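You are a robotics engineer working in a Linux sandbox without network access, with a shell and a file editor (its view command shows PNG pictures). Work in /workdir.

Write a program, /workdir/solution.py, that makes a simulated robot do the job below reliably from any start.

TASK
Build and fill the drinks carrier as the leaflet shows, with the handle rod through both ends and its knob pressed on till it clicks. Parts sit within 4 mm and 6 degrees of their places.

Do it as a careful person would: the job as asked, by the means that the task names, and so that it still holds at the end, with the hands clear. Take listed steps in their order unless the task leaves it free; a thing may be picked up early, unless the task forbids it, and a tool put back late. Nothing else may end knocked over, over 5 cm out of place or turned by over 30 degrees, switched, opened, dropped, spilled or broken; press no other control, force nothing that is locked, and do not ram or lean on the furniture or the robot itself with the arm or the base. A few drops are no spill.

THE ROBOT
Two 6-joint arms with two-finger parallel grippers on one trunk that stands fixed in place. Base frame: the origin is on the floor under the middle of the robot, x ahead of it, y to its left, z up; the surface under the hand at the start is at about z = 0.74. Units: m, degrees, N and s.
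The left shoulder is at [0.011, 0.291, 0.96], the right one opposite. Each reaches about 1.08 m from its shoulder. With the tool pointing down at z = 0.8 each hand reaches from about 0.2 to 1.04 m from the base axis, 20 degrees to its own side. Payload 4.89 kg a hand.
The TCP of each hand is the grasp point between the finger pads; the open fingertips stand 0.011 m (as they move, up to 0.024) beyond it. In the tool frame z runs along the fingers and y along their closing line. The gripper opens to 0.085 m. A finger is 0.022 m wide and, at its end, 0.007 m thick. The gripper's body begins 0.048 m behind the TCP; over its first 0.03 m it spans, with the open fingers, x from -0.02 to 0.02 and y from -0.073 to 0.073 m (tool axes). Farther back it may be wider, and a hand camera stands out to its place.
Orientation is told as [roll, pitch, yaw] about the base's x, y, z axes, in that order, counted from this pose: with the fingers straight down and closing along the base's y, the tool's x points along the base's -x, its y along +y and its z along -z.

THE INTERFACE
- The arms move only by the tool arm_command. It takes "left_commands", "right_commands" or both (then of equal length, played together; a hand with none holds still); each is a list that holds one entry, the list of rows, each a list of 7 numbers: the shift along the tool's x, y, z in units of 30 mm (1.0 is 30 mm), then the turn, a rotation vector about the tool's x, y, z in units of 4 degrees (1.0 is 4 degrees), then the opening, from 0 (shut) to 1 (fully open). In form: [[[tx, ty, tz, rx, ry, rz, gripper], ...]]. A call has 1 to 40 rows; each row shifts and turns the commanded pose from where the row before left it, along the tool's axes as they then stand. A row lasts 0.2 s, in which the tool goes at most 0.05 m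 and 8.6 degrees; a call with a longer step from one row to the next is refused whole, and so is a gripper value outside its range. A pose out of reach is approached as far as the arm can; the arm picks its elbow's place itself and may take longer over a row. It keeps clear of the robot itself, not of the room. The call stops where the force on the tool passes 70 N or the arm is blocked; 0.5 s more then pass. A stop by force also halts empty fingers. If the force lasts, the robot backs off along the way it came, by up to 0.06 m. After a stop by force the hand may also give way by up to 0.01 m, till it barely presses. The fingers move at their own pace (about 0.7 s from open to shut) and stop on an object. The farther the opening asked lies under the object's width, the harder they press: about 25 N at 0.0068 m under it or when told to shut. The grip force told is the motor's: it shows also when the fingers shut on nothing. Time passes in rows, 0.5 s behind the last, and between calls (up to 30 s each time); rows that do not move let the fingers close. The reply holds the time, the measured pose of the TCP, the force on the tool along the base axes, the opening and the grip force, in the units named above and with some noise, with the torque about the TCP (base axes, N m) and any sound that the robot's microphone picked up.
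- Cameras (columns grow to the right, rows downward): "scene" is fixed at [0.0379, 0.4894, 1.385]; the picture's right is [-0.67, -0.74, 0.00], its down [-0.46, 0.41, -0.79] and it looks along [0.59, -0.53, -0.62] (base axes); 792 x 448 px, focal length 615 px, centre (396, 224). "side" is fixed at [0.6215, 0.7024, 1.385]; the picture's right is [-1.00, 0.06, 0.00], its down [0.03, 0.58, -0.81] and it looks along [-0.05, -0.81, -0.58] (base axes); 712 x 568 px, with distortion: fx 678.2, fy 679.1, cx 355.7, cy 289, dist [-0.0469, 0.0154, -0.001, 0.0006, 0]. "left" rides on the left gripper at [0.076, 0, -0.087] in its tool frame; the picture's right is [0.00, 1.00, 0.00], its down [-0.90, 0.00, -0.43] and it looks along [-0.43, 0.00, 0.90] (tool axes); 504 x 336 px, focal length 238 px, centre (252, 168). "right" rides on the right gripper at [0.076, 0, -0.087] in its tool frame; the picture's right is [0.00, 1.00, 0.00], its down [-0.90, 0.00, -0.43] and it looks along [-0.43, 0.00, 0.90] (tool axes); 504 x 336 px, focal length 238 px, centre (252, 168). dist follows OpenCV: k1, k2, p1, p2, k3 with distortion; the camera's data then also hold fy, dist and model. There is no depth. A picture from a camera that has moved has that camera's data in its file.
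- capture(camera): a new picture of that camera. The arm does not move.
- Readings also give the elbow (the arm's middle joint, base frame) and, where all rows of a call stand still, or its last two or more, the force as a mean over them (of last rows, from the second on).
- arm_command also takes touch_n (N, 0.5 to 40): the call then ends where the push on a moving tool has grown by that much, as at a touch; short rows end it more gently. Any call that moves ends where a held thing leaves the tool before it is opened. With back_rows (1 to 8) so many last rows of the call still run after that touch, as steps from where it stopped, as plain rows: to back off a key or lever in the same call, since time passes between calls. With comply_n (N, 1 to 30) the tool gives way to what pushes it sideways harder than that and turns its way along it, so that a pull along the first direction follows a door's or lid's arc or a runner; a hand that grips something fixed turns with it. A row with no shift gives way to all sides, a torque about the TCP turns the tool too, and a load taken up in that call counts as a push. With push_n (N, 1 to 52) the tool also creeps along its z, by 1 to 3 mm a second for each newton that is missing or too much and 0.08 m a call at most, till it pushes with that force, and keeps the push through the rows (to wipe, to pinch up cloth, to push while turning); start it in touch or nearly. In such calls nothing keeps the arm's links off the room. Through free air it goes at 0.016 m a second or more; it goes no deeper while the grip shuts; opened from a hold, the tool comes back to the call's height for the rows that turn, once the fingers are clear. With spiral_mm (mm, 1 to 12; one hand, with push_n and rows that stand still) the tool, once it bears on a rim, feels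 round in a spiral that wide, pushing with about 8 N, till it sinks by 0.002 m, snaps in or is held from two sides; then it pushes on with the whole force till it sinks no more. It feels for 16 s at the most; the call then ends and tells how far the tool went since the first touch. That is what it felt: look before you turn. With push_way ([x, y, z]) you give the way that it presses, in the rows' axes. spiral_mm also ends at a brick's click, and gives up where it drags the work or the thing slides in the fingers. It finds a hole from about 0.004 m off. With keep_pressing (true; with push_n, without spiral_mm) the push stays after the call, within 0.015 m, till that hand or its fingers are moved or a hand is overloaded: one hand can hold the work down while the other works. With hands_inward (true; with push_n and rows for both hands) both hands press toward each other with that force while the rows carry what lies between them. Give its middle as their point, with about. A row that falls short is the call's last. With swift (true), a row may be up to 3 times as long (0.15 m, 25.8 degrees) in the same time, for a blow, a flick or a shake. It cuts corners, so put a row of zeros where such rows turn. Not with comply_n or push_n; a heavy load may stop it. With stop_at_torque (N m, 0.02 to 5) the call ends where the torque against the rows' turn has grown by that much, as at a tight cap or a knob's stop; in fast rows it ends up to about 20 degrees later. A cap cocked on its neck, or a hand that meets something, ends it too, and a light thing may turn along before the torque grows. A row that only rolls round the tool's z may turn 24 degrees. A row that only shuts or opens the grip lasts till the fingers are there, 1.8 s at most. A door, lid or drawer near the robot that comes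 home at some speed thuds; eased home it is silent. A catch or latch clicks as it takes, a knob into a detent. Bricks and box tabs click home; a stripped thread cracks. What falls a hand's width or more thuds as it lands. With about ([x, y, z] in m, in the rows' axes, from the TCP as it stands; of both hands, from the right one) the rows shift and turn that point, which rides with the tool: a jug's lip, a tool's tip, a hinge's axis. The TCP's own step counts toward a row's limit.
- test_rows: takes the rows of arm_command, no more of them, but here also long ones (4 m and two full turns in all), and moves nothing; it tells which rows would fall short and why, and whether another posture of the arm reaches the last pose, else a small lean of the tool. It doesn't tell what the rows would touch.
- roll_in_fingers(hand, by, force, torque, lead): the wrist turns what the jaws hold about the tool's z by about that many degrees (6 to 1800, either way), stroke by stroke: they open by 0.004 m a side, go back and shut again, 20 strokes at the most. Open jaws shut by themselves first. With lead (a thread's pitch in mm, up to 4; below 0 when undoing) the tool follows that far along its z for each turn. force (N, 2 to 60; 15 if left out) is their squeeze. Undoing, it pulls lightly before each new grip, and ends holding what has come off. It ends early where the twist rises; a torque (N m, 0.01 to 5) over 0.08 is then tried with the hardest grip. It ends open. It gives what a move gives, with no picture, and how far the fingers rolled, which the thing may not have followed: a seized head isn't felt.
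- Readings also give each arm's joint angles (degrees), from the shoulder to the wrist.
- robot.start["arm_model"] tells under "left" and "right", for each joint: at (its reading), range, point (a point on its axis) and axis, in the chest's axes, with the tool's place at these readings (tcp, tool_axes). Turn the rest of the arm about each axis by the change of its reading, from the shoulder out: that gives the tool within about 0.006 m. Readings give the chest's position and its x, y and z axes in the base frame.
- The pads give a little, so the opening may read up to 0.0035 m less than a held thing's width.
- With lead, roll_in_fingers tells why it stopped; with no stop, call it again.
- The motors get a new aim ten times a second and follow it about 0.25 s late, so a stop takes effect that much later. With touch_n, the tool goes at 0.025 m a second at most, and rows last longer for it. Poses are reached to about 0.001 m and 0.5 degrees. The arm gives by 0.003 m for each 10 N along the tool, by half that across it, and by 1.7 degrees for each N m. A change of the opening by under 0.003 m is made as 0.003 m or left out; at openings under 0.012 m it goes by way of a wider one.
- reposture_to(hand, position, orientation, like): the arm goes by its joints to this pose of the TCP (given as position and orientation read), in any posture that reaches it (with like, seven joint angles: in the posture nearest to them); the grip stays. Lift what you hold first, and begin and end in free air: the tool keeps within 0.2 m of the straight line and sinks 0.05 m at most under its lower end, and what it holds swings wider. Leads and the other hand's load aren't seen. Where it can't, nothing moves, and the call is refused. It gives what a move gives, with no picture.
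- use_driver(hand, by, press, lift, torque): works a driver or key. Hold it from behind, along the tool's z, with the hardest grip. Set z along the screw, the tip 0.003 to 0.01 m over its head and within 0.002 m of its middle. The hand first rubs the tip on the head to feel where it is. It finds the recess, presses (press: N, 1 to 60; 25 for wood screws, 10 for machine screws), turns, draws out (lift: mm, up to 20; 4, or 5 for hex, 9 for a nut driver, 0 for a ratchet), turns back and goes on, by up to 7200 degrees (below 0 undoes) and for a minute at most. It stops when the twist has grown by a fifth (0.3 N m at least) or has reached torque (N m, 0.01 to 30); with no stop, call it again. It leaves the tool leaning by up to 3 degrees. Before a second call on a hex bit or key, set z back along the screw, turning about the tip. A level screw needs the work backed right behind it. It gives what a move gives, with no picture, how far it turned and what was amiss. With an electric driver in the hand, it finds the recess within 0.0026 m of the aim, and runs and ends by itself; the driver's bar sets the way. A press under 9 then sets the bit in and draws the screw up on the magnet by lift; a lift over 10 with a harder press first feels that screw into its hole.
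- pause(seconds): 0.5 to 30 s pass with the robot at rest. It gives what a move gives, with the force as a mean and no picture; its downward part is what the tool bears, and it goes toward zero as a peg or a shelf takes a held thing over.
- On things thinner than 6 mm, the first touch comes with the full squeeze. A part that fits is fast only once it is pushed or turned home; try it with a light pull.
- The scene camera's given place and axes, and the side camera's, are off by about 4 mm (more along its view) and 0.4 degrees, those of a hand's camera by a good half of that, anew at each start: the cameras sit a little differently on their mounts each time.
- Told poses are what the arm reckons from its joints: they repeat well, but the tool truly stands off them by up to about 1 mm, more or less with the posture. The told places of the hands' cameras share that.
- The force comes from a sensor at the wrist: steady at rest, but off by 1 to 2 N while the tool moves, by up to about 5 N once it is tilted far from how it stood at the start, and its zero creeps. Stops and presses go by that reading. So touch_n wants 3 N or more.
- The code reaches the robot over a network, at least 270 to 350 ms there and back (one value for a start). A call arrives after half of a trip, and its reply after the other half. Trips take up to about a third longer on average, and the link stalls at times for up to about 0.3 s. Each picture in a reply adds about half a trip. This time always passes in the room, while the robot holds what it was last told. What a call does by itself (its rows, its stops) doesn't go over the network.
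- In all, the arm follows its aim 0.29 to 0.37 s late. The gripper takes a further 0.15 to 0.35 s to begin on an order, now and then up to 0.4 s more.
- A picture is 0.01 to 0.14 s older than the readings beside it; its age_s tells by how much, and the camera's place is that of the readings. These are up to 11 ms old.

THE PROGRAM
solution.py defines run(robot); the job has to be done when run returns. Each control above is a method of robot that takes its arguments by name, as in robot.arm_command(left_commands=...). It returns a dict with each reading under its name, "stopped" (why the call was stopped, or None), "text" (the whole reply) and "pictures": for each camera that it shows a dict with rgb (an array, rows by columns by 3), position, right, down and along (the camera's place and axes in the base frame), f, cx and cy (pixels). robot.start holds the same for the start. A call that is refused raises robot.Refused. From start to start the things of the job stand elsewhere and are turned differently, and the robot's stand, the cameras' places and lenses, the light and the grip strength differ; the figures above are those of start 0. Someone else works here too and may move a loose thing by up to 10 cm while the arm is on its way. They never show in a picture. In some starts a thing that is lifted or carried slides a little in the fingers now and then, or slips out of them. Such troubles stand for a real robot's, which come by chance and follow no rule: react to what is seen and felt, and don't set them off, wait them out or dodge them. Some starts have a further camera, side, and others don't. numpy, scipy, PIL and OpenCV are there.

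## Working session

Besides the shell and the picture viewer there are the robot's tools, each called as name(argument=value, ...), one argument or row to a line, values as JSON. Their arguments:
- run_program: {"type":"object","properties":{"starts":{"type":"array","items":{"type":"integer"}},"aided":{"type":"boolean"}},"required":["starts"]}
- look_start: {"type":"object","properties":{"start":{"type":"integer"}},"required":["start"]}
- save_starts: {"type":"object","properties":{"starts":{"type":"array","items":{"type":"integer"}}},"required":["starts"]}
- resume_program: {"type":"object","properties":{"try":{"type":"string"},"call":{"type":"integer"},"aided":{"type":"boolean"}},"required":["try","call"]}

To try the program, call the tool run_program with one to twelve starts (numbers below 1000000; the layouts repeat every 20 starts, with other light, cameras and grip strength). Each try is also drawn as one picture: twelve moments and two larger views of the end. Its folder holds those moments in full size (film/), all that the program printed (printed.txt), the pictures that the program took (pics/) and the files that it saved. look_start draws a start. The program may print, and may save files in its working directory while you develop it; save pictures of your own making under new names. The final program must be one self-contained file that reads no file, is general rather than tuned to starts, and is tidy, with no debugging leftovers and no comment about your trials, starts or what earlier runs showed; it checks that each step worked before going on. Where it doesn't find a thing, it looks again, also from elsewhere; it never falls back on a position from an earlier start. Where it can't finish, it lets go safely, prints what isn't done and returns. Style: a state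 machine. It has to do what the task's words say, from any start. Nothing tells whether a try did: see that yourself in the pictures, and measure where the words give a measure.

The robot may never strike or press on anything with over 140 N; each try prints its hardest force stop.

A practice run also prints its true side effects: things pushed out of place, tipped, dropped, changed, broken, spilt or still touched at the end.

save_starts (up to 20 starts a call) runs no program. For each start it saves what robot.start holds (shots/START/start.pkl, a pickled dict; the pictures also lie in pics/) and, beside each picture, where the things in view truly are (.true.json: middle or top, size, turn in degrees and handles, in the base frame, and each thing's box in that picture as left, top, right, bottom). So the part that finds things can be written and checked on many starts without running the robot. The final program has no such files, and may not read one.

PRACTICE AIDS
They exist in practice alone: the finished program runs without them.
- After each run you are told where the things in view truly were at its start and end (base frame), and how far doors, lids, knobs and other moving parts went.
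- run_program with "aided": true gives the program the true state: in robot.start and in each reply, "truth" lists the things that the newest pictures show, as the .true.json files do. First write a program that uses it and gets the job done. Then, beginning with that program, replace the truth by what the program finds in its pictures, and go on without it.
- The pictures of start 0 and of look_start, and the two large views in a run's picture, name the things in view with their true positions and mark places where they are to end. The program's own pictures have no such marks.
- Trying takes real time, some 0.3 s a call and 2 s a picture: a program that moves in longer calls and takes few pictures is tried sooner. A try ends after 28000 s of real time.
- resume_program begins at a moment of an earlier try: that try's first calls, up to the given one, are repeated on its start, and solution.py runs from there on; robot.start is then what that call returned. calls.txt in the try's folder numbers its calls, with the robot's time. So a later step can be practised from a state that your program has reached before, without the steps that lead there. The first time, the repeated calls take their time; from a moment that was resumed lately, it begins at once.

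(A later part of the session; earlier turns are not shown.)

```bash
cd /workdir; ls; ls dev runs; wc -l dev/*.py solution.py; cat dev/p1_geom.py
```

```text
dev
pics
runs
shots
solution.py
start0
tmp
dev:
cal.py
cal_carrier.py
cal_parts.py
cal_parts2.py
lib0.py
mont.py
p1_geom.py
p2_models.py
p4_arm.py
tmpmod.py

runs:
002_start8
003_start8
004_start8
   73 dev/cal.py
   21 dev/cal_carrier.py
   20 dev/cal_parts.py
   49 dev/cal_parts2.py
   39 dev/lib0.py
   15 dev/mont.py
  182 dev/p1_geom.py
  133 dev/p2_models.py
  103 dev/p4_arm.py
  418 dev/tmpmod.py
  446 solution.py
 1499 total
import functools
import itertools

import cv2
import numpy as np
from scipy.spatial import ConvexHull
from scipy.spatial.transform import Rotation

X, Y, Z = np.eye(3)
DOWN = np.diag([-1.0, 1.0, -1.0])


# ---------------------------------------------------------------- poses (4 x 4 matrices)

def pose(place=(0, 0, 0), axes=None):
    m = np.eye(4)
    m[:3, 3] = place
    if axes is not None:
        m[:3, :3] = axes
    return m


def turn(axis, degrees):
    return Rotation.from_rotvec(np.radians(degrees) * np.asarray(axis, float)).as_matrix()


def spin(axis, degrees):
    return pose(axes=turn(axis, degrees))


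def inverse(m):
    return pose(-m[:3, :3].T @ m[:3, 3], m[:3, :3].T)


def apply(m, points):
    return np.asarray(points, float) @ m[:3, :3].T + m[:3, 3]


def shifted(m, by):
    return pose(by) @ m


def twist(six):
    return pose(six[:3], Rotation.from_rotvec(six[3:]).as_matrix())


def difference(a, b):
    """The shift and rotation vector, in a's axes, that lead from pose a to pose b."""
    m = inverse(a) @ b
    return np.concatenate([m[:3, 3], Rotation.from_matrix(m[:3, :3]).as_rotvec()])


def apart(a, b):
    """Distance (m) and angle (degrees) between two poses."""
    d = difference(a, b)
    return np.linalg.norm(d[:3]), np.degrees(np.linalg.norm(d[3:]))


def unit(v):
    return v / np.maximum(np.linalg.norm(v, axis=-1, keepdims=True), 1e-12)


def heading(v):
    return np.degrees(np.arctan2(v[1], v[0]))


def wrap(degrees):
    return (degrees + 180.0) % 360.0 - 180.0


def upright(x, y, z, yaw):
    return pose((x, y, z), turn(Z, yaw))


# ---------------------------------------------------------------- shapes

def corners(xs, ys, zs):
    return np.array(list(itertools.product(xs, ys, zs)), float)


def ring(radius, z, count=12):
    a = (np.arange(count) + 0.5) * 2 * np.pi / count
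    return np.stack([radius * np.cos(a), radius * np.sin(a), np.full(count, z)], 1)


class Shape:
    """Convex solids, for hiding and for clearance, and the edges that a picture shows of them."""

    def __init__(self, spacing=0.003):
        self.spacing = spacing
        self.solids, self.hulls, self.profiles = [], [], []
        self.points, self.tangents = np.zeros((0, 3)), np.zeros((0, 3))
        self._skin = None

    def solid(self, vertices):
        hull = ConvexHull(vertices)
        self.hulls.append(hull)
        self.solids.append(np.unique(np.round(hull.equations, 6), axis=0))

    def edge(self, *chain):
        chain = np.array(chain, float)
        run = np.concatenate([[0], np.cumsum(np.linalg.norm(np.diff(chain, axis=0), axis=1))])
        count = max(1, int(run[-1] / self.spacing))
        at = (np.arange(count) + 0.5) * run[-1] / count
        piece = np.searchsorted(run, at) - 1
        along = unit(chain[piece + 1] - chain[piece])
        self.points = np.vstack([self.points, chain[piece] + along * (at - run[piece])[:, None]])
        self.tangents = np.vstack([self.tangents, along])

    def box(self, xs, ys, zs, edges=True):
        c = corners(xs, ys, zs)
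        self.solid(c)
        if edges:
            for i, bit in itertools.product(range(8), (1, 2, 4)):
                if not i & bit:
                    self.edge(c[i], c[i | bit])

    def lathe(self, profile):
        """A convex body of revolution about z, from (z, radius) pairs with z rising."""
        self.solid(np.vstack([ring(r, z, 16) for z, r in profile]))
        self.profiles.append(np.array(profile, float))

    def circle(self, z, radius):
        points = ring(radius, z, 32)
        self.edge(*points, points[0])

    def outline(self, eye):
        """Points and tangents of all edges as seen from eye; hidden ones are still among them."""
        points, tangents = [self.points], [self.tangents]
        reach, bearing = max(np.hypot(eye[0], eye[1]), 1e-9), np.arctan2(eye[1], eye[0])
        for profile in self.profiles:
            slopes = np.diff(profile[:, 1]) / np.diff(profile[:, 0])
            for (z0, r0), (z1, r1), slope in zip(profile, profile[1:], slopes):
                cosine = (r0 + slope * (eye[2] - z0)) / reach
                count = int((z1 - z0) / self.spacing + 0.5)
                if abs(cosine) < 1 and count:
                    for a in bearing + np.array([-1, 1]) * np.arccos(cosine):
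                        ends = np.array([[r * np.cos(a), r * np.sin(a), z] for z, r in ((z0, r0), (z1, r1))])
                        points.append(ends[0] + np.outer((np.arange(count) + 0.5) / count, ends[1] - ends[0]))
                        tangents.append(np.tile(unit(ends[1] - ends[0]), (count, 1)))
            for i, (z, r) in enumerate(profile):
                rim = ring(r, z, max(8, int(2 * np.pi * r / self.spacing)))
                out, sight = rim * [1, 1, 0] / r, eye - rim
                below = -sight[:, 2] if i == 0 else (sight * (out - slopes[i - 1] * Z)).sum(1)
                above = sight[:, 2] if i == len(slopes) else (sight * (out - slopes[i] * Z)).sum(1)
                sharp = (i == 0 and abs(slopes[0]) < 0.4) or (i == len(slopes) and abs(slopes[-1]) < 0.4)
                seen = ((below > 0) | (above > 0)) if sharp else ((below > 0) != (above > 0))
                points.append(rim[seen])
                tangents.append(np.cross(Z, out[seen]))
        return np.vstack(points), np.vstack(tangents)

    def hides(self, eye, points, grown):
        """Which of the points the solids, grown by that much, hide from eye."""
        hidden = np.zeros(len(points), bool)
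        rays = points - eye
        for planes in self.solids:
            start = planes[:, :3] @ eye + planes[:, 3] - grown
            rate = rays @ planes[:, :3].T
            t = -start / np.where(np.abs(rate) < 1e-12, 1e-12, rate)
            enter = np.where(rate < -1e-12, t, 0).max(1)
            leave = np.where(rate >= -1e-12, t, 1).min(1)
            hidden |= np.maximum(enter, 0) < np.minimum(leave, 1)
        return hidden

    def distance(self, points):
        """A lower bound of each point's distance from the solids; negative inside."""
        return np.min([(points @ p[:, :3].T + p[:, 3]).max(1) for p in self.solids], axis=0)

    def skin(self):
        """Points some 7 mm apart on the solids' surfaces."""
        if self._skin is None:
            found = []
            for hull in self.hulls:
                found.append(hull.points[hull.vertices])
            for hull in self.hulls:
                for a, b, c in hull.points[hull.simplices]:
                    n = int(max(np.linalg.norm(b - a), np.linalg.norm(c - a), np.linalg.norm(c - b)) / 0.007) + 1
                    i, j = np.triu_indices(n + 1)
                    found.append(a + np.outer(i / n, b - a) + np.outer(1 - j / n, c - a))
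            found = np.vstack(found)
            self._skin = found[np.unique(np.round(found / 0.006), axis=0, return_index=True)[1]]
        return self._skin
```

```bash
cd /workdir; cat dev/p2_models.py dev/p4_arm.py; echo ------; sed -n '/^def run/,$p' solution.py; cat dev/mont.py
```

```text
# ---------------------------------------------------------------- the things of the job

TABLE = 0.74
BOARD_TOP = 0.0085
HALF_LENGTH, HALF_WIDTH, WALL, RIM, FLOOR = 0.079, 0.073, 0.008, 0.05, 0.0065
HOLE_HEIGHT, HOLE_RADIUS, CREST_RADIUS = 0.1503, 0.0087, 0.0188
CELL = np.array([0.037, 0.034, 0.0])
DIVIDER_HEIGHT, DIVIDER_THICKNESS = 0.06, 0.006
BOTTLE_HEIGHT, CAP_RADIUS = 0.1215, 0.015
SHAFT, PEG, HEAD, KNOB, KNOB_RADIUS = 0.16, 0.012, 0.018, 0.022, 0.014


def carrier_shape():
    """x runs along the rod; the origin is in the middle of the underside."""
    s = Shape(0.004)
    outer_x, outer_y = HALF_LENGTH - 0.0003, HALF_WIDTH - 0.0003
    inner_x, inner_y = HALF_LENGTH - WALL, HALF_WIDTH - WALL
    rise = HOLE_HEIGHT - RIM
    first = np.arccos(CREST_RADIUS / np.hypot(outer_y, rise)) - np.arctan2(rise, outer_y)
    arc = np.linspace(first, np.pi - first, 13)
    crest = list(zip(CREST_RADIUS * np.cos(arc), HOLE_HEIGHT + CREST_RADIUS * np.sin(arc)))
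    gable = [(outer_y, 0), (outer_y, RIM)] + crest + [(-outer_y, RIM), (-outer_y, 0)]
    s.box((-inner_x, inner_x), (-inner_y, inner_y), (0, FLOOR), edges=False)
    for k in (-1, 1):
        s.solid([(k * x, y, z) for x in (inner_x, outer_x) for y, z in gable])
        s.box((-inner_x, inner_x), (k * inner_y, k * outer_y), (0, RIM), edges=False)
        s.edge(*[(k * outer_x, y, z) for y, z in gable + gable[:1]])
        s.edge(*[(k * inner_x, y, z) for y, z in gable[1:-1]])
        s.edge((k * inner_x, -inner_y, FLOOR), (k * inner_x, inner_y, FLOOR))
        for y, z in ((outer_y, 0), (outer_y, RIM), (inner_y, RIM), (inner_y, FLOOR)):
            s.edge((-inner_x, k * y, z), (inner_x, k * y, z))
        for x in (inner_x, outer_x):
            hole = [(k * x, y, HOLE_HEIGHT + z) for y, z, _ in ring(HOLE_RADIUS, 0, 32)]
            s.edge(*hole, hole[0])
    return s


def board_shape(cradles, inner, height):
    """A board with the divider's stand at +x and cradles, at the given y, at -x."""
    s = Shape(0.005)
    s.box((-0.1498, 0.1498), (-0.1098, 0.1098), (0, BOARD_TOP))
    for k in (-1, 1):
        s.box((0.11 + k * 0.0035, 0.11 + k * 0.0102), (-0.06, 0.06), (BOARD_TOP, 0.021))
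        for y in cradles:
            s.box((k * inner - 0.1, k * (inner + 0.004) - 0.1), (y - 0.006, y + 0.006), (BOARD_TOP, height))
    return s


def divider_shape(half, slot_side):
    """x runs along the plate, z up; the slot opens upward (+1) or downward (-1)."""
    s = Shape(0.003)
    h, t, slot = DIVIDER_HEIGHT / 2, DIVIDER_THICKNESS / 2, 0.0036
    s.box((-half, half), (-t, t), (0, -slot_side * h), edges=False)
    for k in (-1, 1):
        s.box((k * slot, k * half), (-t, t), (-h, h), edges=False)
        s.edge((k * half, -t, h), (k * half, t, h))
        for y in (-t, t):
            s.edge((k * half, y, h), (k * half, y, 0.004 - h))
            s.edge((k * slot, y, 0), (k * slot, y, slot_side * (h - 0.004)))
            s.edge((k * 0.006, y, h), (k * half, y, h))
            s.edge((k * 0.006, y, -h), (k * (half - 0.004), y, -h))
    return s


def bottle_shape():
    s = Shape(0.003)
    s.lathe([(0, 0.0252), (0.0775, 0.0252), (0.103, 0.012)])
    s.lathe([(0.107, CAP_RADIUS), (BOTTLE_HEIGHT, CAP_RADIUS)])
    return s


def rod_shape():
    """z runs from the head's inner face to the peg."""
    s = Shape(0.003)
    s.lathe([(-HEAD, 0.0108), (0.003 - HEAD, 0.0138), (0, 0.0138)])
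    s.lathe([(0, 0.008), (SHAFT - 0.0025, 0.008), (SHAFT, 0.0063)])
    s.lathe([(SHAFT, 0.005), (SHAFT + PEG - 0.003, 0.005), (SHAFT + PEG, 0.0032)])
    return s


def knob_shape():
    """z points out of the bore; the origin is in its mouth."""
    s = Shape(0.002)
    s.lathe([(-KNOB, 0.0108), (0.003 - KNOB, 0.0138), (0, 0.0138)])
    s.circle(0, 0.0054)
    return s


def leaflet_shape():
    """The sheet leans back, toward +x, from its lower edge on the y axis."""
    s = Shape(0.012)
    sheet = [(0, -0.21, 0), (0, 0.21, 0), (0.135, 0.21, 0.265), (0.135, -0.21, 0.265)]
    s.solid(sheet + [(0.193, -0.21, 0), (0.193, 0.21, 0)])
    s.edge(*sheet, sheet[0])
    return s


# ---------------------------------------------------------------- the hand

FULL_GAP = 0.085
CAMERA = pose((0.0756, 0, -0.0868), np.stack([Y, unit(np.array([-0.9028, 0, -0.43])),
                                              unit(np.array([-0.43, 0, 0.9028]))], 1))


def fingertip(gap):
    """How far the fingertips stand beyond the TCP."""
    return np.interp(gap, (0, 0.028, 0.051, 0.07, FULL_GAP), (0.0238, 0.0236, 0.0208, 0.0162, 0.011))


@functools.cache
def hand_shape(gap_mm, with_camera=True):
    s = Shape()
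    half, tip = gap_mm / 2000, fingertip(gap_mm / 1000)
    knuckle_y = np.interp(half, (0.002, 0.014, 0.0425), (0.0635, 0.067, 0.072))
    knuckle_z = np.interp(half, (0.002, 0.014, 0.0425), (-0.064, -0.069, -0.088))
    for k in (-1, 1):
        s.solid(np.vstack([corners((-0.011, 0.011), (k * half, k * (half + 0.007)), (tip - 0.038, tip)),
                           corners((-0.008, 0.008), (k * (half + 0.013),), (tip - 0.038, tip - 0.006))]))
        outer = [(half, tip - 0.038), (half + 0.031, tip - 0.043), (knuckle_y, knuckle_z + 0.004),
                 (knuckle_y - 0.003, knuckle_z - 0.005), (0.04, -0.088), (0.008, -0.08)]
        s.solid([(x, k * y, z) for x in (-0.014, 0.014) for y, z in outer])
        inner = [(half + 0.001, tip - 0.039), (half + 0.013, tip - 0.039), (0.02, -0.084), (0.007, -0.078)]
        s.solid([(x, k * y, z) for x in (-0.0195, 0.0195) for y, z in inner])
    s.solid([(x, k * y, z) for x in (-0.016, 0.016) for k in (-1, 1)
             for y, z in ((0.022, -0.048), (0.042, -0.08), (0.038, -0.104))])
    s.solid(np.vstack([ring(0.039, -0.102), ring(0.039, -0.2)]))
    s.box((-0.056, -0.03), (-0.018, 0.018), (-0.121, -0.082), edges=False)
    if with_camera:
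        s.solid(apply(CAMERA, corners((-0.016, 0.016), (-0.015, 0.015), (-0.024, 0.001))))
        s.solid(apply(CAMERA, corners((-0.006, 0.006), (0, 0.06), (-0.024, -0.012))))
    return s


# ---------------------------------------------------------------- the arms

ROW_SHIFT, ROW_TURN = 0.03, np.radians(4.0)


class Arm:
    """One arm with its hand: what it reads, what it was last told, and its kinematics."""

    def __init__(self, name, start):
        self.name = name
        self.side = 1 if name == "left" else -1
        model = start["arm_model"][name]
        p, axis = np.array(model["point"]) + start["chest position"], np.array(model["axis"])
        lateral = axis[1]
        self.base = p[0]
        self.offsets = [float((p[i] - p[0]) @ lateral) for i in (1, 3, 5)]
        self.upper, self.fore = (np.linalg.norm(np.cross(p[b] - p[a], lateral)) for a, b in ((1, 3), (3, 4)))
        wrist_to_tool = np.array(model["tcp"]) + start["chest position"] - p[5]
        self.wrist, self.tool = abs(wrist_to_tool @ axis[5]), abs(wrist_to_tool @ axis[6])
        self.mount = np.eye(4)
        self.bias = np.eye(4)
        self.held = None
        self.read(start)
        self.aim = self.pose
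        self.opening = min(self.gap, FULL_GAP)

    def read(self, reply):
        get = lambda key: reply[f"{self.name}_{key}"]
        self.reading = pose(get("position"), Rotation.from_euler("xyz", get("orientation"), True).as_matrix() @ DOWN)
        self.gap, self.force = get("finger_gap"), np.array(get("ft_force"))

    @property
    def pose(self):
        return self.bias @ self.reading

    def posture(self, tool):
        """The arm's bearing, the wrist's twist, the links as (end, end, radius), and whether it reaches."""
        z = tool[:3, 2]
        centre = tool[:3, 3] - self.tool * z
        out = centre - self.base
        bearing = np.arctan2(out[1], out[0]) - np.arcsin(np.clip(self.offsets[2] / np.hypot(*out[:2]), -1, 1))
        ahead, lateral = np.array([np.cos(bearing), np.sin(bearing), 0]), np.array([-np.sin(bearing), np.cos(bearing), 0])
        forward = unit(np.cross(z, lateral))
        twisted = np.degrees(np.arctan2(tool[:3, 0] @ np.cross(z, forward), -tool[:3, 0] @ forward))
        wrist = centre - self.wrist * forward
        run, rise = (wrist - self.base) @ ahead, wrist[2] - self.base[2]
        span = np.hypot(run, rise)
        lift = np.arctan2(rise, run) + np.arccos(np.clip(
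            (span ** 2 + self.upper ** 2 - self.fore ** 2) / (2 * span * self.upper), -1, 1))
        elbow = self.base + self.upper * (np.cos(lift) * ahead + np.sin(lift) * Z)
        upper, fore = self.offsets[0] * lateral, self.offsets[1] * lateral
        outward = self.side * lateral
        hinge = wrist + (self.offsets[1] - self.offsets[2]) * lateral
        links = [(tool[:3, 3] - 0.2 * z, centre - 0.025 * z, 0.042), (centre, wrist - 0.025 * forward, 0.042),
                 (wrist, hinge + 0.025 * outward, 0.042), (hinge, elbow + fore, 0.045),
                 (elbow + fore, elbow + upper, 0.062), (elbow + upper, self.base + upper, 0.058)]
        reaches = (0.19 < span < self.upper + self.fore - 0.015 and run > 0.1
                   and abs(twisted) < 171 and abs(z @ lateral) < 0.9)
        return np.degrees(bearing), twisted, links, reaches

    def lean_and_yaw(self, tool):
        """The tool's orientation as a lean from straight down and a yaw that keeps the wrist within its range."""
        axis = np.cross(-Z, tool[:3, 2])
        lean = unit(axis) * np.arctan2(np.linalg.norm(axis), -tool[2, 2])
        yaw = heading(-Rotation.from_rotvec(-lean).apply(tool[:3, 0]))
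        bearing, twisted = self.posture(tool)[:2]
        return np.append(lean, np.radians(bearing + twisted + wrap(yaw - bearing - twisted)))

    def line(self, start, goal, step, turn_step=7.5):
        """Poses on the straight way from start to goal."""
        a, b = self.lean_and_yaw(start), self.lean_and_yaw(goal)
        angle = np.degrees(np.linalg.norm(b[:3] - a[:3]) + abs(b[3] - a[3]))
        count = int(max(apart(start, goal)[0] / step, angle / turn_step)) + 1
        way = []
        for t in np.arange(1, count + 1) / count:
            c = a + t * (b - a)
            way.append(pose(start[:3, 3] + t * (goal - start)[:3, 3],
                            Rotation.from_rotvec(c[:3]).as_matrix() @ turn(Z, np.degrees(c[3])) @ DOWN))
        return way

    def rows(self, way):
        steps = [difference(a, b) for a, b in zip([self.aim] + way, way)]
        return [[*map(float, d[:3] / ROW_SHIFT), *map(float, d[3:] / ROW_TURN), float(self.opening / FULL_GAP)]
                for d in steps]


def link_points(links):
    """Spheres (centre and radius) that fill the links."""
    return np.vstack([np.column_stack([np.linspace(a, b, int(np.linalg.norm(b - a) / 0.025) + 2),
                                       np.full(int(np.linalg.norm(b - a) / 0.025) + 2, r)]) for a, b, r in links])


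def tool_pose(place, yaw=0.0, pitch=0.0):
    """The tool pointing down, pitched about its closing line (positive: the camera rises) and then yawed."""
    return pose(place, turn(Z, yaw) @ turn(Y, pitch) @ DOWN)


def looking_at(point, distance, yaw, pitch, row=0.0):
    """The tool pose that shows a point at that distance, `row` focal lengths above the picture's middle."""
    tool = tool_pose((0, 0, 0), yaw, pitch)
    return shifted(tool, point - apply(tool @ CAMERA, distance * unit(np.array([0, -row, 1.0]))))
------
def run(robot):
    arms = {h: Arm(h, robot.start) for h in ('left', 'right')}; shots = []
    def go(**goals):
        ways = {h: arms[h].line(arms[h].aim, g, 0.045) for h, g in goals.items()}
        n = max(map(len, ways.values())) + 1
        for h in ways: ways[h] += [ways[h][-1]] * (n - len(ways[h]))
        for i in range(0, n, 40):
            r = robot.arm_command(**{h + '_commands': [arms[h].rows(w[i:i + 40])] for h, w in ways.items()})
            for h in ways: arms[h].aim = ways[h][i:i + 40][-1]
            for a in arms.values(): a.read(r)
            if r['stopped']: print(r['stopped'])
        for h in ways:
            if apart(arms[h].aim, arms[h].pose)[0] > 0.003: print('short', h, apart(arms[h].aim, arms[h].pose))
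    def snap(h, tag):
        r = robot.capture(camera=h); shots.append(dict(tag=tag, cam=h, reply=r, tools={k: a.reading for k, a in arms.items()}))
        return r
    go(left=tool_pose((0.52, 0.22, 1.2), 0, 25), right=tool_pose((0.52, -0.22, 1.2), 0, 25))
    snap('left', 'survey'); snap('right', 'survey')
    go(left=tool_pose((0.45, 0.2, 1.2), 0, -5), right=tool_pose((0.45, -0.2, 1.2), 0, -5))
    snap('left', 'survey'); snap('right', 'survey')
    C = np.array([t for t in robot.start['truth'] if t['name'] == 'drinks carrier'][0]['centre'])
    for h, o in (('left', 'right'), ('right', 'left')):
        s = arms[h].side
        go(**{o: tool_pose((0.4, -s * 0.5, 1.1))})
        for yaw, pitch, dist in ((-110 * s, 20, 0.26), (-20 * s, -8, 0.27), (70 * s, 20, 0.26), (0, 25, 0.34)):
            go(**{h: looking_at(C, dist, yaw, pitch, 0.15)}); snap(h, 'cal')
    pickle.dump(shots, open('shots.pkl', 'wb'))
import cv2, numpy as np, pickle, sys
def mont(ims, cols, out, scale=1.0, labels=None):
    ims=[cv2.resize(i,None,fx=scale,fy=scale,interpolation=cv2.INTER_CUBIC if scale>1 else cv2.INTER_AREA) for i in ims]
    H=max(i.shape[0] for i in ims); W=max(i.shape[1] for i in ims)
    rows=(len(ims)+cols-1)//cols
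    o=np.zeros((rows*H,cols*W,3),np.uint8)
    for k,i in enumerate(ims):
        i=np.ascontiguousarray(i)
        if labels: cv2.putText(i,str(labels[k]),(4,16),0,0.5,(255,0,255),1,cv2.LINE_AA)
        o[k//cols*H:k//cols*H+i.shape[0],k%cols*W:k%cols*W+i.shape[1]]=i
    cv2.imwrite(out,o[...,::-1],[1,92] if out.endswith('jpg') else [])
def load(run):
    S=pickle.load(open(f'/workdir/runs/{run}/shots.pkl','rb'))
    return S
def pic(s): return s['reply']['pictures'][s['cam']]
```

run_program(
  starts=[0,1,2,3,4,5,6,7,8,9],
  aided=true,
)

```text
start 0: the program ran to its end; ended at 51 s after 24 calls; force stops 0; side effects: none; picture: runs/005_start0/film.png
truly, at the start (base frame, m): drinks carrier middle [0.595, -0.074, 0.824], turned 175.0 degrees; short divider middle [0.713, -0.336, 0.779], turned -90.0 degrees; long divider middle [0.7, 0.152, 0.779], turned -93.0 degrees; zobo bottle middle [0.601, 0.235, 0.81], turned 38.0 degrees; zobo bottle middle [0.577, 0.108, 0.81], turned -137.0 degrees; kunu bottle middle [0.585, -0.315, 0.81], turned 76.0 degrees; kunu bottle middle [0.56, -0.424, 0.81], turned 57.0 degrees; handle rod middle [0.489, 0.163, 0.771], turned -3.0 degrees; end knob middle [0.501, -0.306, 0.771], turned 0.0 degrees; knob board middle [0.603, -0.336, 0.753], turned -90.0 degrees; handle board middle [0.591, 0.157, 0.754], turned -93.0 degrees
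truly, at the end (base frame, m): drinks carrier middle [0.595, -0.074, 0.824], turned 175.0 degrees; short divider middle [0.713, -0.336, 0.779], turned -90.0 degrees; long divider middle [0.7, 0.152, 0.779], turned -93.0 degrees; zobo bottle middle [0.601, 0.235, 0.81], turned 38.0 degrees; zobo bottle middle [0.577, 0.108, 0.81], turned -137.0 degrees; kunu bottle middle [0.585, -0.315, 0.81], turned 76.0 degrees; kunu bottle middle [0.56, -0.424, 0.81], turned 57.0 degrees; handle rod middle [0.489, 0.163, 0.771], turned -3.0 degrees; end knob middle [0.501, -0.306, 0.771], turned 0.0 degrees; carrier leaflet middle [0.913, 0.097, 0.873], turned -75.0 degrees; handle board middle [0.591, 0.157, 0.754], turned -93.0 degrees; knob board middle [0.603, -0.336, 0.753], turned -90.0 degrees
short left (np.float64(0.013207527972479698), np.float64(8.207386318650693))
short left (np.float64(0.09376619860056182), np.float64(8.265830345341653))

start 1: the program ran to its end; ended at 51 s after 24 calls; force stops 0; side effects: none; picture: runs/005_start1/film.png
truly, at the start (base frame, m): drinks carrier middle [0.546, 0.021, 0.824], turned 98.0 degrees; short divider middle [0.592, -0.205, 0.779], turned -87.0 degrees; long divider middle [0.595, 0.31, 0.779], turned -90.0 degrees; zobo bottle middle [0.441, 0.345, 0.81], turned 84.0 degrees; zobo bottle middle [0.533, 0.261, 0.81], turned 115.0 degrees; kunu bottle middle [0.489, -0.162, 0.81], turned -87.0 degrees; kunu bottle middle [0.455, -0.239, 0.81], turned -179.0 degrees; handle rod middle [0.384, 0.311, 0.771], turned 0.0 degrees; end knob middle [0.378, -0.186, 0.771], turned 3.0 degrees; handle board middle [0.485, 0.31, 0.754], turned -90.0 degrees; knob board middle [0.482, -0.211, 0.753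], turned -87.0 degrees; carrier leaflet middle [0.777, 0.296, 0.873], turned -97.0 degrees
truly, at the end (base frame, m): drinks carrier middle [0.546, 0.021, 0.824], turned 98.0 degrees; short divider middle [0.592, -0.205, 0.779], turned -87.0 degrees; long divider middle [0.595, 0.31, 0.779], turned -90.0 degrees; zobo bottle middle [0.441, 0.345, 0.81], turned 84.0 degrees; zobo bottle middle [0.533, 0.261, 0.81], turned 115.0 degrees; kunu bottle middle [0.489, -0.162, 0.81], turned -87.0 degrees; kunu bottle middle [0.455, -0.239, 0.81], turned -179.0 degrees; handle rod middle [0.384, 0.311, 0.771], turned 0.0 degrees; end knob middle [0.378, -0.186, 0.771], turned 3.0 degrees; carrier leaflet middle [0.777, 0.296, 0.873], turned -97.0 degrees; knob board middle [0.482, -0.211, 0.753], turned -87.0 degrees; handle board middle [0.485, 0.31, 0.754], turned -90.0 degrees

start 2: the program ran to its end; ended at 49 s after 24 calls; force stops 0; side effects: none; picture: runs/005_start2/film.png
truly, at the start (base frame, m): drinks carrier middle [0.405, -0.042, 0.824], turned -107.0 degrees; short divider middle [0.481, -0.285, 0.779], turned -86.0 degrees; long divider middle [0.483, 0.223, 0.779], turned -87.0 degrees; zobo bottle middle [0.337, 0.274, 0.81], turned 60.0 degrees; zobo bottle middle [0.4, 0.169, 0.81], turned 49.0 degrees; kunu bottle middle [0.336, -0.256, 0.81], turned -171.0 degrees; kunu bottle middle [0.347, -0.372, 0.81], turned -154.0 degrees; handle rod middle [0.272, 0.212, 0.771], turned 3.0 degrees; end knob middle [0.267, -0.271, 0.771], turned 4.0 degrees; carrier leaflet middle [0.688, 0.182, 0.873], turned -85.0 degrees; handle board middle [0.373, 0.217, 0.754], turned -87.0 degrees; knob board middle [0.371,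 -0.293, 0.753], turned -86.0 degrees
truly, at the end (base frame, m): drinks carrier middle [0.405, -0.042, 0.824], turned -107.0 degrees; short divider middle [0.481, -0.285, 0.779], turned -86.0 degrees; long divider middle [0.483, 0.223, 0.779], turned -87.0 degrees; zobo bottle middle [0.337, 0.274, 0.81], turned 60.0 degrees; zobo bottle middle [0.4, 0.169, 0.81], turned 49.0 degrees; kunu bottle middle [0.336, -0.256, 0.81], turned -171.0 degrees; kunu bottle middle [0.347, -0.372, 0.81], turned -154.0 degrees; handle rod middle [0.272, 0.212, 0.771], turned 3.0 degrees; end knob middle [0.267, -0.271, 0.771], turned 4.0 degrees; carrier leaflet middle [0.688, 0.182, 0.873], turned -85.0 degrees; knob board middle [0.371, -0.293, 0.753], turned -86.0 degrees; handle board middle [0.373, 0.217, 0.754], turned -87.0 degrees

start 3: the program ran to its end; ended at 52 s after 24 calls; force stops 0; side effects: none; picture: runs/005_start3/film.png
truly, at the start (base frame, m): drinks carrier middle [0.565, 0.03, 0.824], turned 120.0 degrees; short divider middle [0.633, -0.245, 0.779], turned -93.0 degrees; long divider middle [0.615, 0.268, 0.779], turned -96.0 degrees; zobo bottle middle [0.552, 0.308, 0.81], turned -18.0 degrees; zobo bottle middle [0.511, 0.231, 0.81], turned -96.0 degrees; kunu bottle middle [0.506, -0.202, 0.81], turned 175.0 degrees; kunu bottle middle [0.53, -0.288, 0.81], turned -93.0 degrees; handle rod middle [0.405, 0.291, 0.771], turned -6.0 degrees; end knob middle [0.423, -0.203, 0.771], turned -3.0 degrees; handle board middle [0.506, 0.279, 0.754], turned -96.0 degrees; knob board middle [0.523, -0.239, 0.753], turned -93.0 degrees; carrier leaflet middle [0.833, 0.249, 0.873], turned -106.0 degrees
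truly, at the end (base frame, m): drinks carrier middle [0.565, 0.03, 0.824], turned 120.0 degrees; short divider middle [0.633, -0.245, 0.779], turned -93.0 degrees; long divider middle [0.615, 0.268, 0.779], turned -96.0 degrees; zobo bottle middle [0.552, 0.308, 0.81], turned -18.0 degrees; zobo bottle middle [0.511, 0.231, 0.81], turned -96.0 degrees; kunu bottle middle [0.506, -0.202, 0.81], turned 175.0 degrees; kunu bottle middle [0.53, -0.288, 0.81], turned -93.0 degrees; handle rod middle [0.405, 0.291, 0.771], turned -6.0 degrees; end knob middle [0.423, -0.203, 0.771], turned -3.0 degrees; carrier leaflet middle [0.833, 0.249, 0.873], turned -106.0 degrees; handle board middle [0.506, 0.279, 0.754], turned -96.0 degrees; knob board middle [0.523, -0.239, 0.753], turned -93.0 degrees

start 4: the program ran to its end; ended at 50 s after 24 calls; force stops 0; side effects: none; picture: runs/005_start4/film.png
truly, at the start (base frame, m): drinks carrier middle [0.569, 0.092, 0.824], turned 22.0 degrees; short divider middle [0.635, -0.133, 0.779], turned -87.0 degrees; long divider middle [0.649, 0.361, 0.779], turned -91.0 degrees; zobo bottle middle [0.568, 0.432, 0.81], turned 50.0 degrees; zobo bottle middle [0.548, 0.315, 0.81], turned -91.0 degrees; kunu bottle middle [0.487, -0.108, 0.81], turned -110.0 degrees; kunu bottle middle [0.571, -0.206, 0.81], turned -67.0 degrees; handle rod middle [0.438, 0.367, 0.771], turned -1.0 degrees; end knob middle [0.422, -0.114, 0.771], turned 3.0 degrees; knob board middle [0.525, -0.139, 0.753], turned -87.0 degrees; carrier leaflet middle [0.85, 0.287, 0.873], turned -92.0 degrees; handle board middle [0.539, 0.364, 0.754], turned -91.0 degrees
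truly, at the end (base frame, m): drinks carrier middle [0.569, 0.092, 0.824], turned 22.0 degrees; short divider middle [0.635, -0.133, 0.779], turned -87.0 degrees; long divider middle [0.649, 0.361, 0.779], turned -91.0 degrees; zobo bottle middle [0.568, 0.432, 0.81], turned 50.0 degrees; zobo bottle middle [0.548, 0.315, 0.81], turned -91.0 degrees; kunu bottle middle [0.487, -0.108, 0.81], turned -110.0 degrees; kunu bottle middle [0.571, -0.206, 0.81], turned -67.0 degrees; handle rod middle [0.438, 0.367, 0.771], turned -1.0 degrees; end knob middle [0.422, -0.114, 0.771], turned 3.0 degrees; carrier leaflet middle [0.85, 0.287, 0.873], turned -92.0 degrees; knob board middle [0.525, -0.139, 0.753], turned -87.0 degrees; handle board middle [0.539, 0.364, 0.754], turned -91.0 degrees
short right (np.float64(0.007917494299793035), np.float64(5.051744945974272))

start 5: the program ran to its end; ended at 51 s after 24 calls; force stops 0; side effects: none; picture: runs/005_start5/film.png
truly, at the start (base frame, m): drinks carrier middle [0.445, -0.085, 0.824], turned -175.0 degrees; short divider middle [0.569, -0.318, 0.779], turned -96.0 degrees; long divider middle [0.525, 0.25, 0.779], turned -80.0 degrees; zobo bottle middle [0.396, 0.285, 0.81], turned 26.0 degrees; zobo bottle middle [0.47, 0.194, 0.81], turned 119.0 degrees; kunu bottle middle [0.451, -0.267, 0.81], turned 132.0 degrees; kunu bottle middle [0.415, -0.351, 0.81], turned 74.0 degrees; handle rod middle [0.316, 0.214, 0.771], turned 10.0 degrees; end knob middle [0.361, -0.264, 0.771], turned -6.0 degrees; carrier leaflet middle [0.744, 0.158, 0.873], turned -88.0 degrees; handle board middle [0.416, 0.231, 0.754], turned -80.0 degrees; knob board middle [0.459, -0.305, 0.753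], turned -96.0 degrees
truly, at the end (base frame, m): drinks carrier middle [0.445, -0.085, 0.824], turned -175.0 degrees; short divider middle [0.569, -0.318, 0.779], turned -96.0 degrees; long divider middle [0.525, 0.25, 0.779], turned -80.0 degrees; zobo bottle middle [0.396, 0.285, 0.81], turned 26.0 degrees; zobo bottle middle [0.47, 0.194, 0.81], turned 119.0 degrees; kunu bottle middle [0.451, -0.267, 0.81], turned 132.0 degrees; kunu bottle middle [0.415, -0.351, 0.81], turned 74.0 degrees; handle rod middle [0.316, 0.214, 0.771], turned 10.0 degrees; end knob middle [0.361, -0.264, 0.771], turned -6.0 degrees; knob board middle [0.459, -0.305, 0.753], turned -96.0 degrees; carrier leaflet middle [0.744, 0.158, 0.873], turned -88.0 degrees; handle board middle [0.416, 0.231, 0.754], turned -80.0 degrees

start 6: the program ran to its end; ended at 50 s after 24 calls; force stops 0; side effects: none; picture: runs/005_start6/film.png
truly, at the start (base frame, m): drinks carrier middle [0.547, 0.015, 0.824], turned 113.0 degrees; short divider middle [0.595, -0.244, 0.779], turned -80.0 degrees; long divider middle [0.58, 0.277, 0.779], turned -88.0 degrees; zobo bottle middle [0.436, 0.353, 0.81], turned 111.0 degrees; zobo bottle middle [0.509, 0.251, 0.81], turned -141.0 degrees; kunu bottle middle [0.513, -0.214, 0.81], turned 16.0 degrees; kunu bottle middle [0.489, -0.331, 0.81], turned 10.0 degrees; handle rod middle [0.369, 0.269, 0.771], turned 2.0 degrees; end knob middle [0.381, -0.25, 0.771], turned 10.0 degrees; carrier leaflet middle [0.815, 0.185, 0.873], turned -81.0 degrees; handle board middle [0.47, 0.272, 0.754], turned -88.0 degrees; knob board middle [0.487, -0.262, 0.753], turned -80.0 degrees
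truly, at the end (base frame, m): drinks carrier middle [0.547, 0.015, 0.824], turned 113.0 degrees; short divider middle [0.595, -0.244, 0.779], turned -80.0 degrees; long divider middle [0.58, 0.277, 0.779], turned -88.0 degrees; zobo bottle middle [0.436, 0.353, 0.81], turned 111.0 degrees; zobo bottle middle [0.509, 0.251, 0.81], turned -141.0 degrees; kunu bottle middle [0.513, -0.214, 0.81], turned 16.0 degrees; kunu bottle middle [0.489, -0.331, 0.81], turned 10.0 degrees; handle rod middle [0.369, 0.269, 0.771], turned 2.0 degrees; end knob middle [0.381, -0.25, 0.771], turned 10.0 degrees; carrier leaflet middle [0.815, 0.185, 0.873], turned -81.0 degrees; handle board middle [0.47, 0.272, 0.754], turned -88.0 degrees; knob board middle [0.487, -0.262, 0.753], turned -80.0 degrees

start 7: the program ran to its end; ended at 50 s after 24 calls; force stops 0; side effects: none; picture: runs/005_start7/film.png
truly, at the start (base frame, m): drinks carrier middle [0.48, 0.031, 0.824], turned -144.0 degrees; short divider middle [0.579, -0.246, 0.779], turned -96.0 degrees; long divider middle [0.583, 0.283, 0.779], turned -87.0 degrees; zobo bottle middle [0.514, 0.35, 0.81], turned -9.0 degrees; zobo bottle middle [0.52, 0.237, 0.81], turned 114.0 degrees; kunu bottle middle [0.447, -0.196, 0.81], turned -153.0 degrees; kunu bottle middle [0.492, -0.32, 0.81], turned -120.0 degrees; handle rod middle [0.373, 0.272, 0.771], turned 3.0 degrees; end knob middle [0.371, -0.195, 0.771], turned -5.0 degrees; handle board middle [0.474, 0.276, 0.754], turned -87.0 degrees; carrier leaflet middle [0.789, 0.252, 0.873], turned -103.0 degrees; knob board middle [0.47, -0.235, 0.753], turned -96.0 degrees
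truly, at the end (base frame, m): drinks carrier middle [0.48, 0.031, 0.824], turned -144.0 degrees; short divider middle [0.579, -0.246, 0.779], turned -96.0 degrees; long divider middle [0.583, 0.283, 0.779], turned -87.0 degrees; zobo bottle middle [0.514, 0.35, 0.81], turned -9.0 degrees; zobo bottle middle [0.52, 0.237, 0.81], turned 114.0 degrees; kunu bottle middle [0.447, -0.196, 0.81], turned -153.0 degrees; kunu bottle middle [0.492, -0.32, 0.81], turned -120.0 degrees; handle rod middle [0.373, 0.272, 0.771], turned 3.0 degrees; end knob middle [0.371, -0.195, 0.771], turned -5.0 degrees; carrier leaflet middle [0.789, 0.252, 0.873], turned -103.0 degrees; handle board middle [0.474, 0.276, 0.754], turned -87.0 degrees; knob board middle [0.47, -0.235, 0.753], turned -96.0 degrees

start 8: the program ran to its end; ended at 50 s after 24 calls; force stops 0; side effects: none; picture: runs/005_start8/film.png
truly, at the start (base frame, m): drinks carrier middle [0.544, 0.008, 0.824], turned 0.0 degrees; short divider middle [0.611, -0.247, 0.779], turned -87.0 degrees; long divider middle [0.588, 0.277, 0.779], turned -81.0 degrees; zobo bottle middle [0.447, 0.344, 0.81], turned 177.0 degrees; zobo bottle middle [0.466, 0.25, 0.81], turned -37.0 degrees; kunu bottle middle [0.487, -0.206, 0.81], turned -140.0 degrees; kunu bottle middle [0.478, -0.315, 0.81], turned 29.0 degrees; handle rod middle [0.38, 0.243, 0.771], turned 9.0 degrees; end knob middle [0.397, -0.229, 0.771], turned 4.0 degrees; handle board middle [0.48, 0.259, 0.754], turned -81.0 degrees; knob board middle [0.501, -0.254, 0.753], turned -87.0 degrees; carrier leaflet middle [0.798, 0.219, 0.873], turned -85.0 degrees
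truly, at the end (base frame, m): drinks carrier middle [0.544, 0.008, 0.824], turned 0.0 degrees; short divider middle [0.611, -0.247, 0.779], turned -87.0 degrees; long divider middle [0.588, 0.277, 0.779], turned -81.0 degrees; zobo bottle middle [0.447, 0.344, 0.81], turned 177.0 degrees; zobo bottle middle [0.466, 0.25, 0.81], turned -37.0 degrees; kunu bottle middle [0.487, -0.206, 0.81], turned -140.0 degrees; kunu bottle middle [0.478, -0.315, 0.81], turned 29.0 degrees; handle rod middle [0.38, 0.243, 0.771], turned 9.0 degrees; end knob middle [0.397, -0.229, 0.771], turned 4.0 degrees; carrier leaflet middle [0.798, 0.219, 0.873], turned -85.0 degrees; knob board middle [0.501, -0.254, 0.753], turned -87.0 degrees; handle board middle [0.48, 0.259, 0.754], turned -81.0 degrees

start 9: the program ran to its end; ended at 53 s after 24 calls; force stops 0; side effects: none; picture: runs/005_start9/film.png
truly, at the start (base frame, m): drinks carrier middle [0.53, -0.094, 0.824], turned 179.0 degrees; short divider middle [0.61, -0.334, 0.779], turned -84.0 degrees; long divider middle [0.565, 0.163, 0.779], turned -87.0 degrees; zobo bottle middle [0.497, 0.219, 0.81], turned 164.0 degrees; zobo bottle middle [0.483, 0.126, 0.81], turned 80.0 degrees; kunu bottle middle [0.506, -0.296, 0.81], turned -84.0 degrees; kunu bottle middle [0.52, -0.428, 0.81], turned 119.0 degrees; handle rod middle [0.354, 0.152, 0.771], turned 3.0 degrees; end knob middle [0.396, -0.325, 0.771], turned 6.0 degrees; carrier leaflet middle [0.841, 0.106, 0.873], turned -102.0 degrees; handle board middle [0.455, 0.157, 0.754], turned -87.0 degrees; knob board middle [0.5, -0.345, 0.753], turned -84.0 degrees
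truly, at the end (base frame, m): drinks carrier middle [0.53, -0.094, 0.824], turned 179.0 degrees; short divider middle [0.61, -0.334, 0.779], turned -84.0 degrees; long divider middle [0.565, 0.163, 0.779], turned -87.0 degrees; zobo bottle middle [0.497, 0.219, 0.81], turned 164.0 degrees; zobo bottle middle [0.483, 0.126, 0.81], turned 80.0 degrees; kunu bottle middle [0.506, -0.296, 0.81], turned -84.0 degrees; kunu bottle middle [0.52, -0.428, 0.81], turned 119.0 degrees; handle rod middle [0.354, 0.152, 0.771], turned 3.0 degrees; end knob middle [0.396, -0.325, 0.771], turned 6.0 degrees; carrier leaflet middle [0.841, 0.106, 0.873], turned -102.0 degrees; knob board middle [0.5, -0.345, 0.753], turned -84.0 degrees; handle board middle [0.455, 0.157, 0.754], turned -87.0 degrees
```

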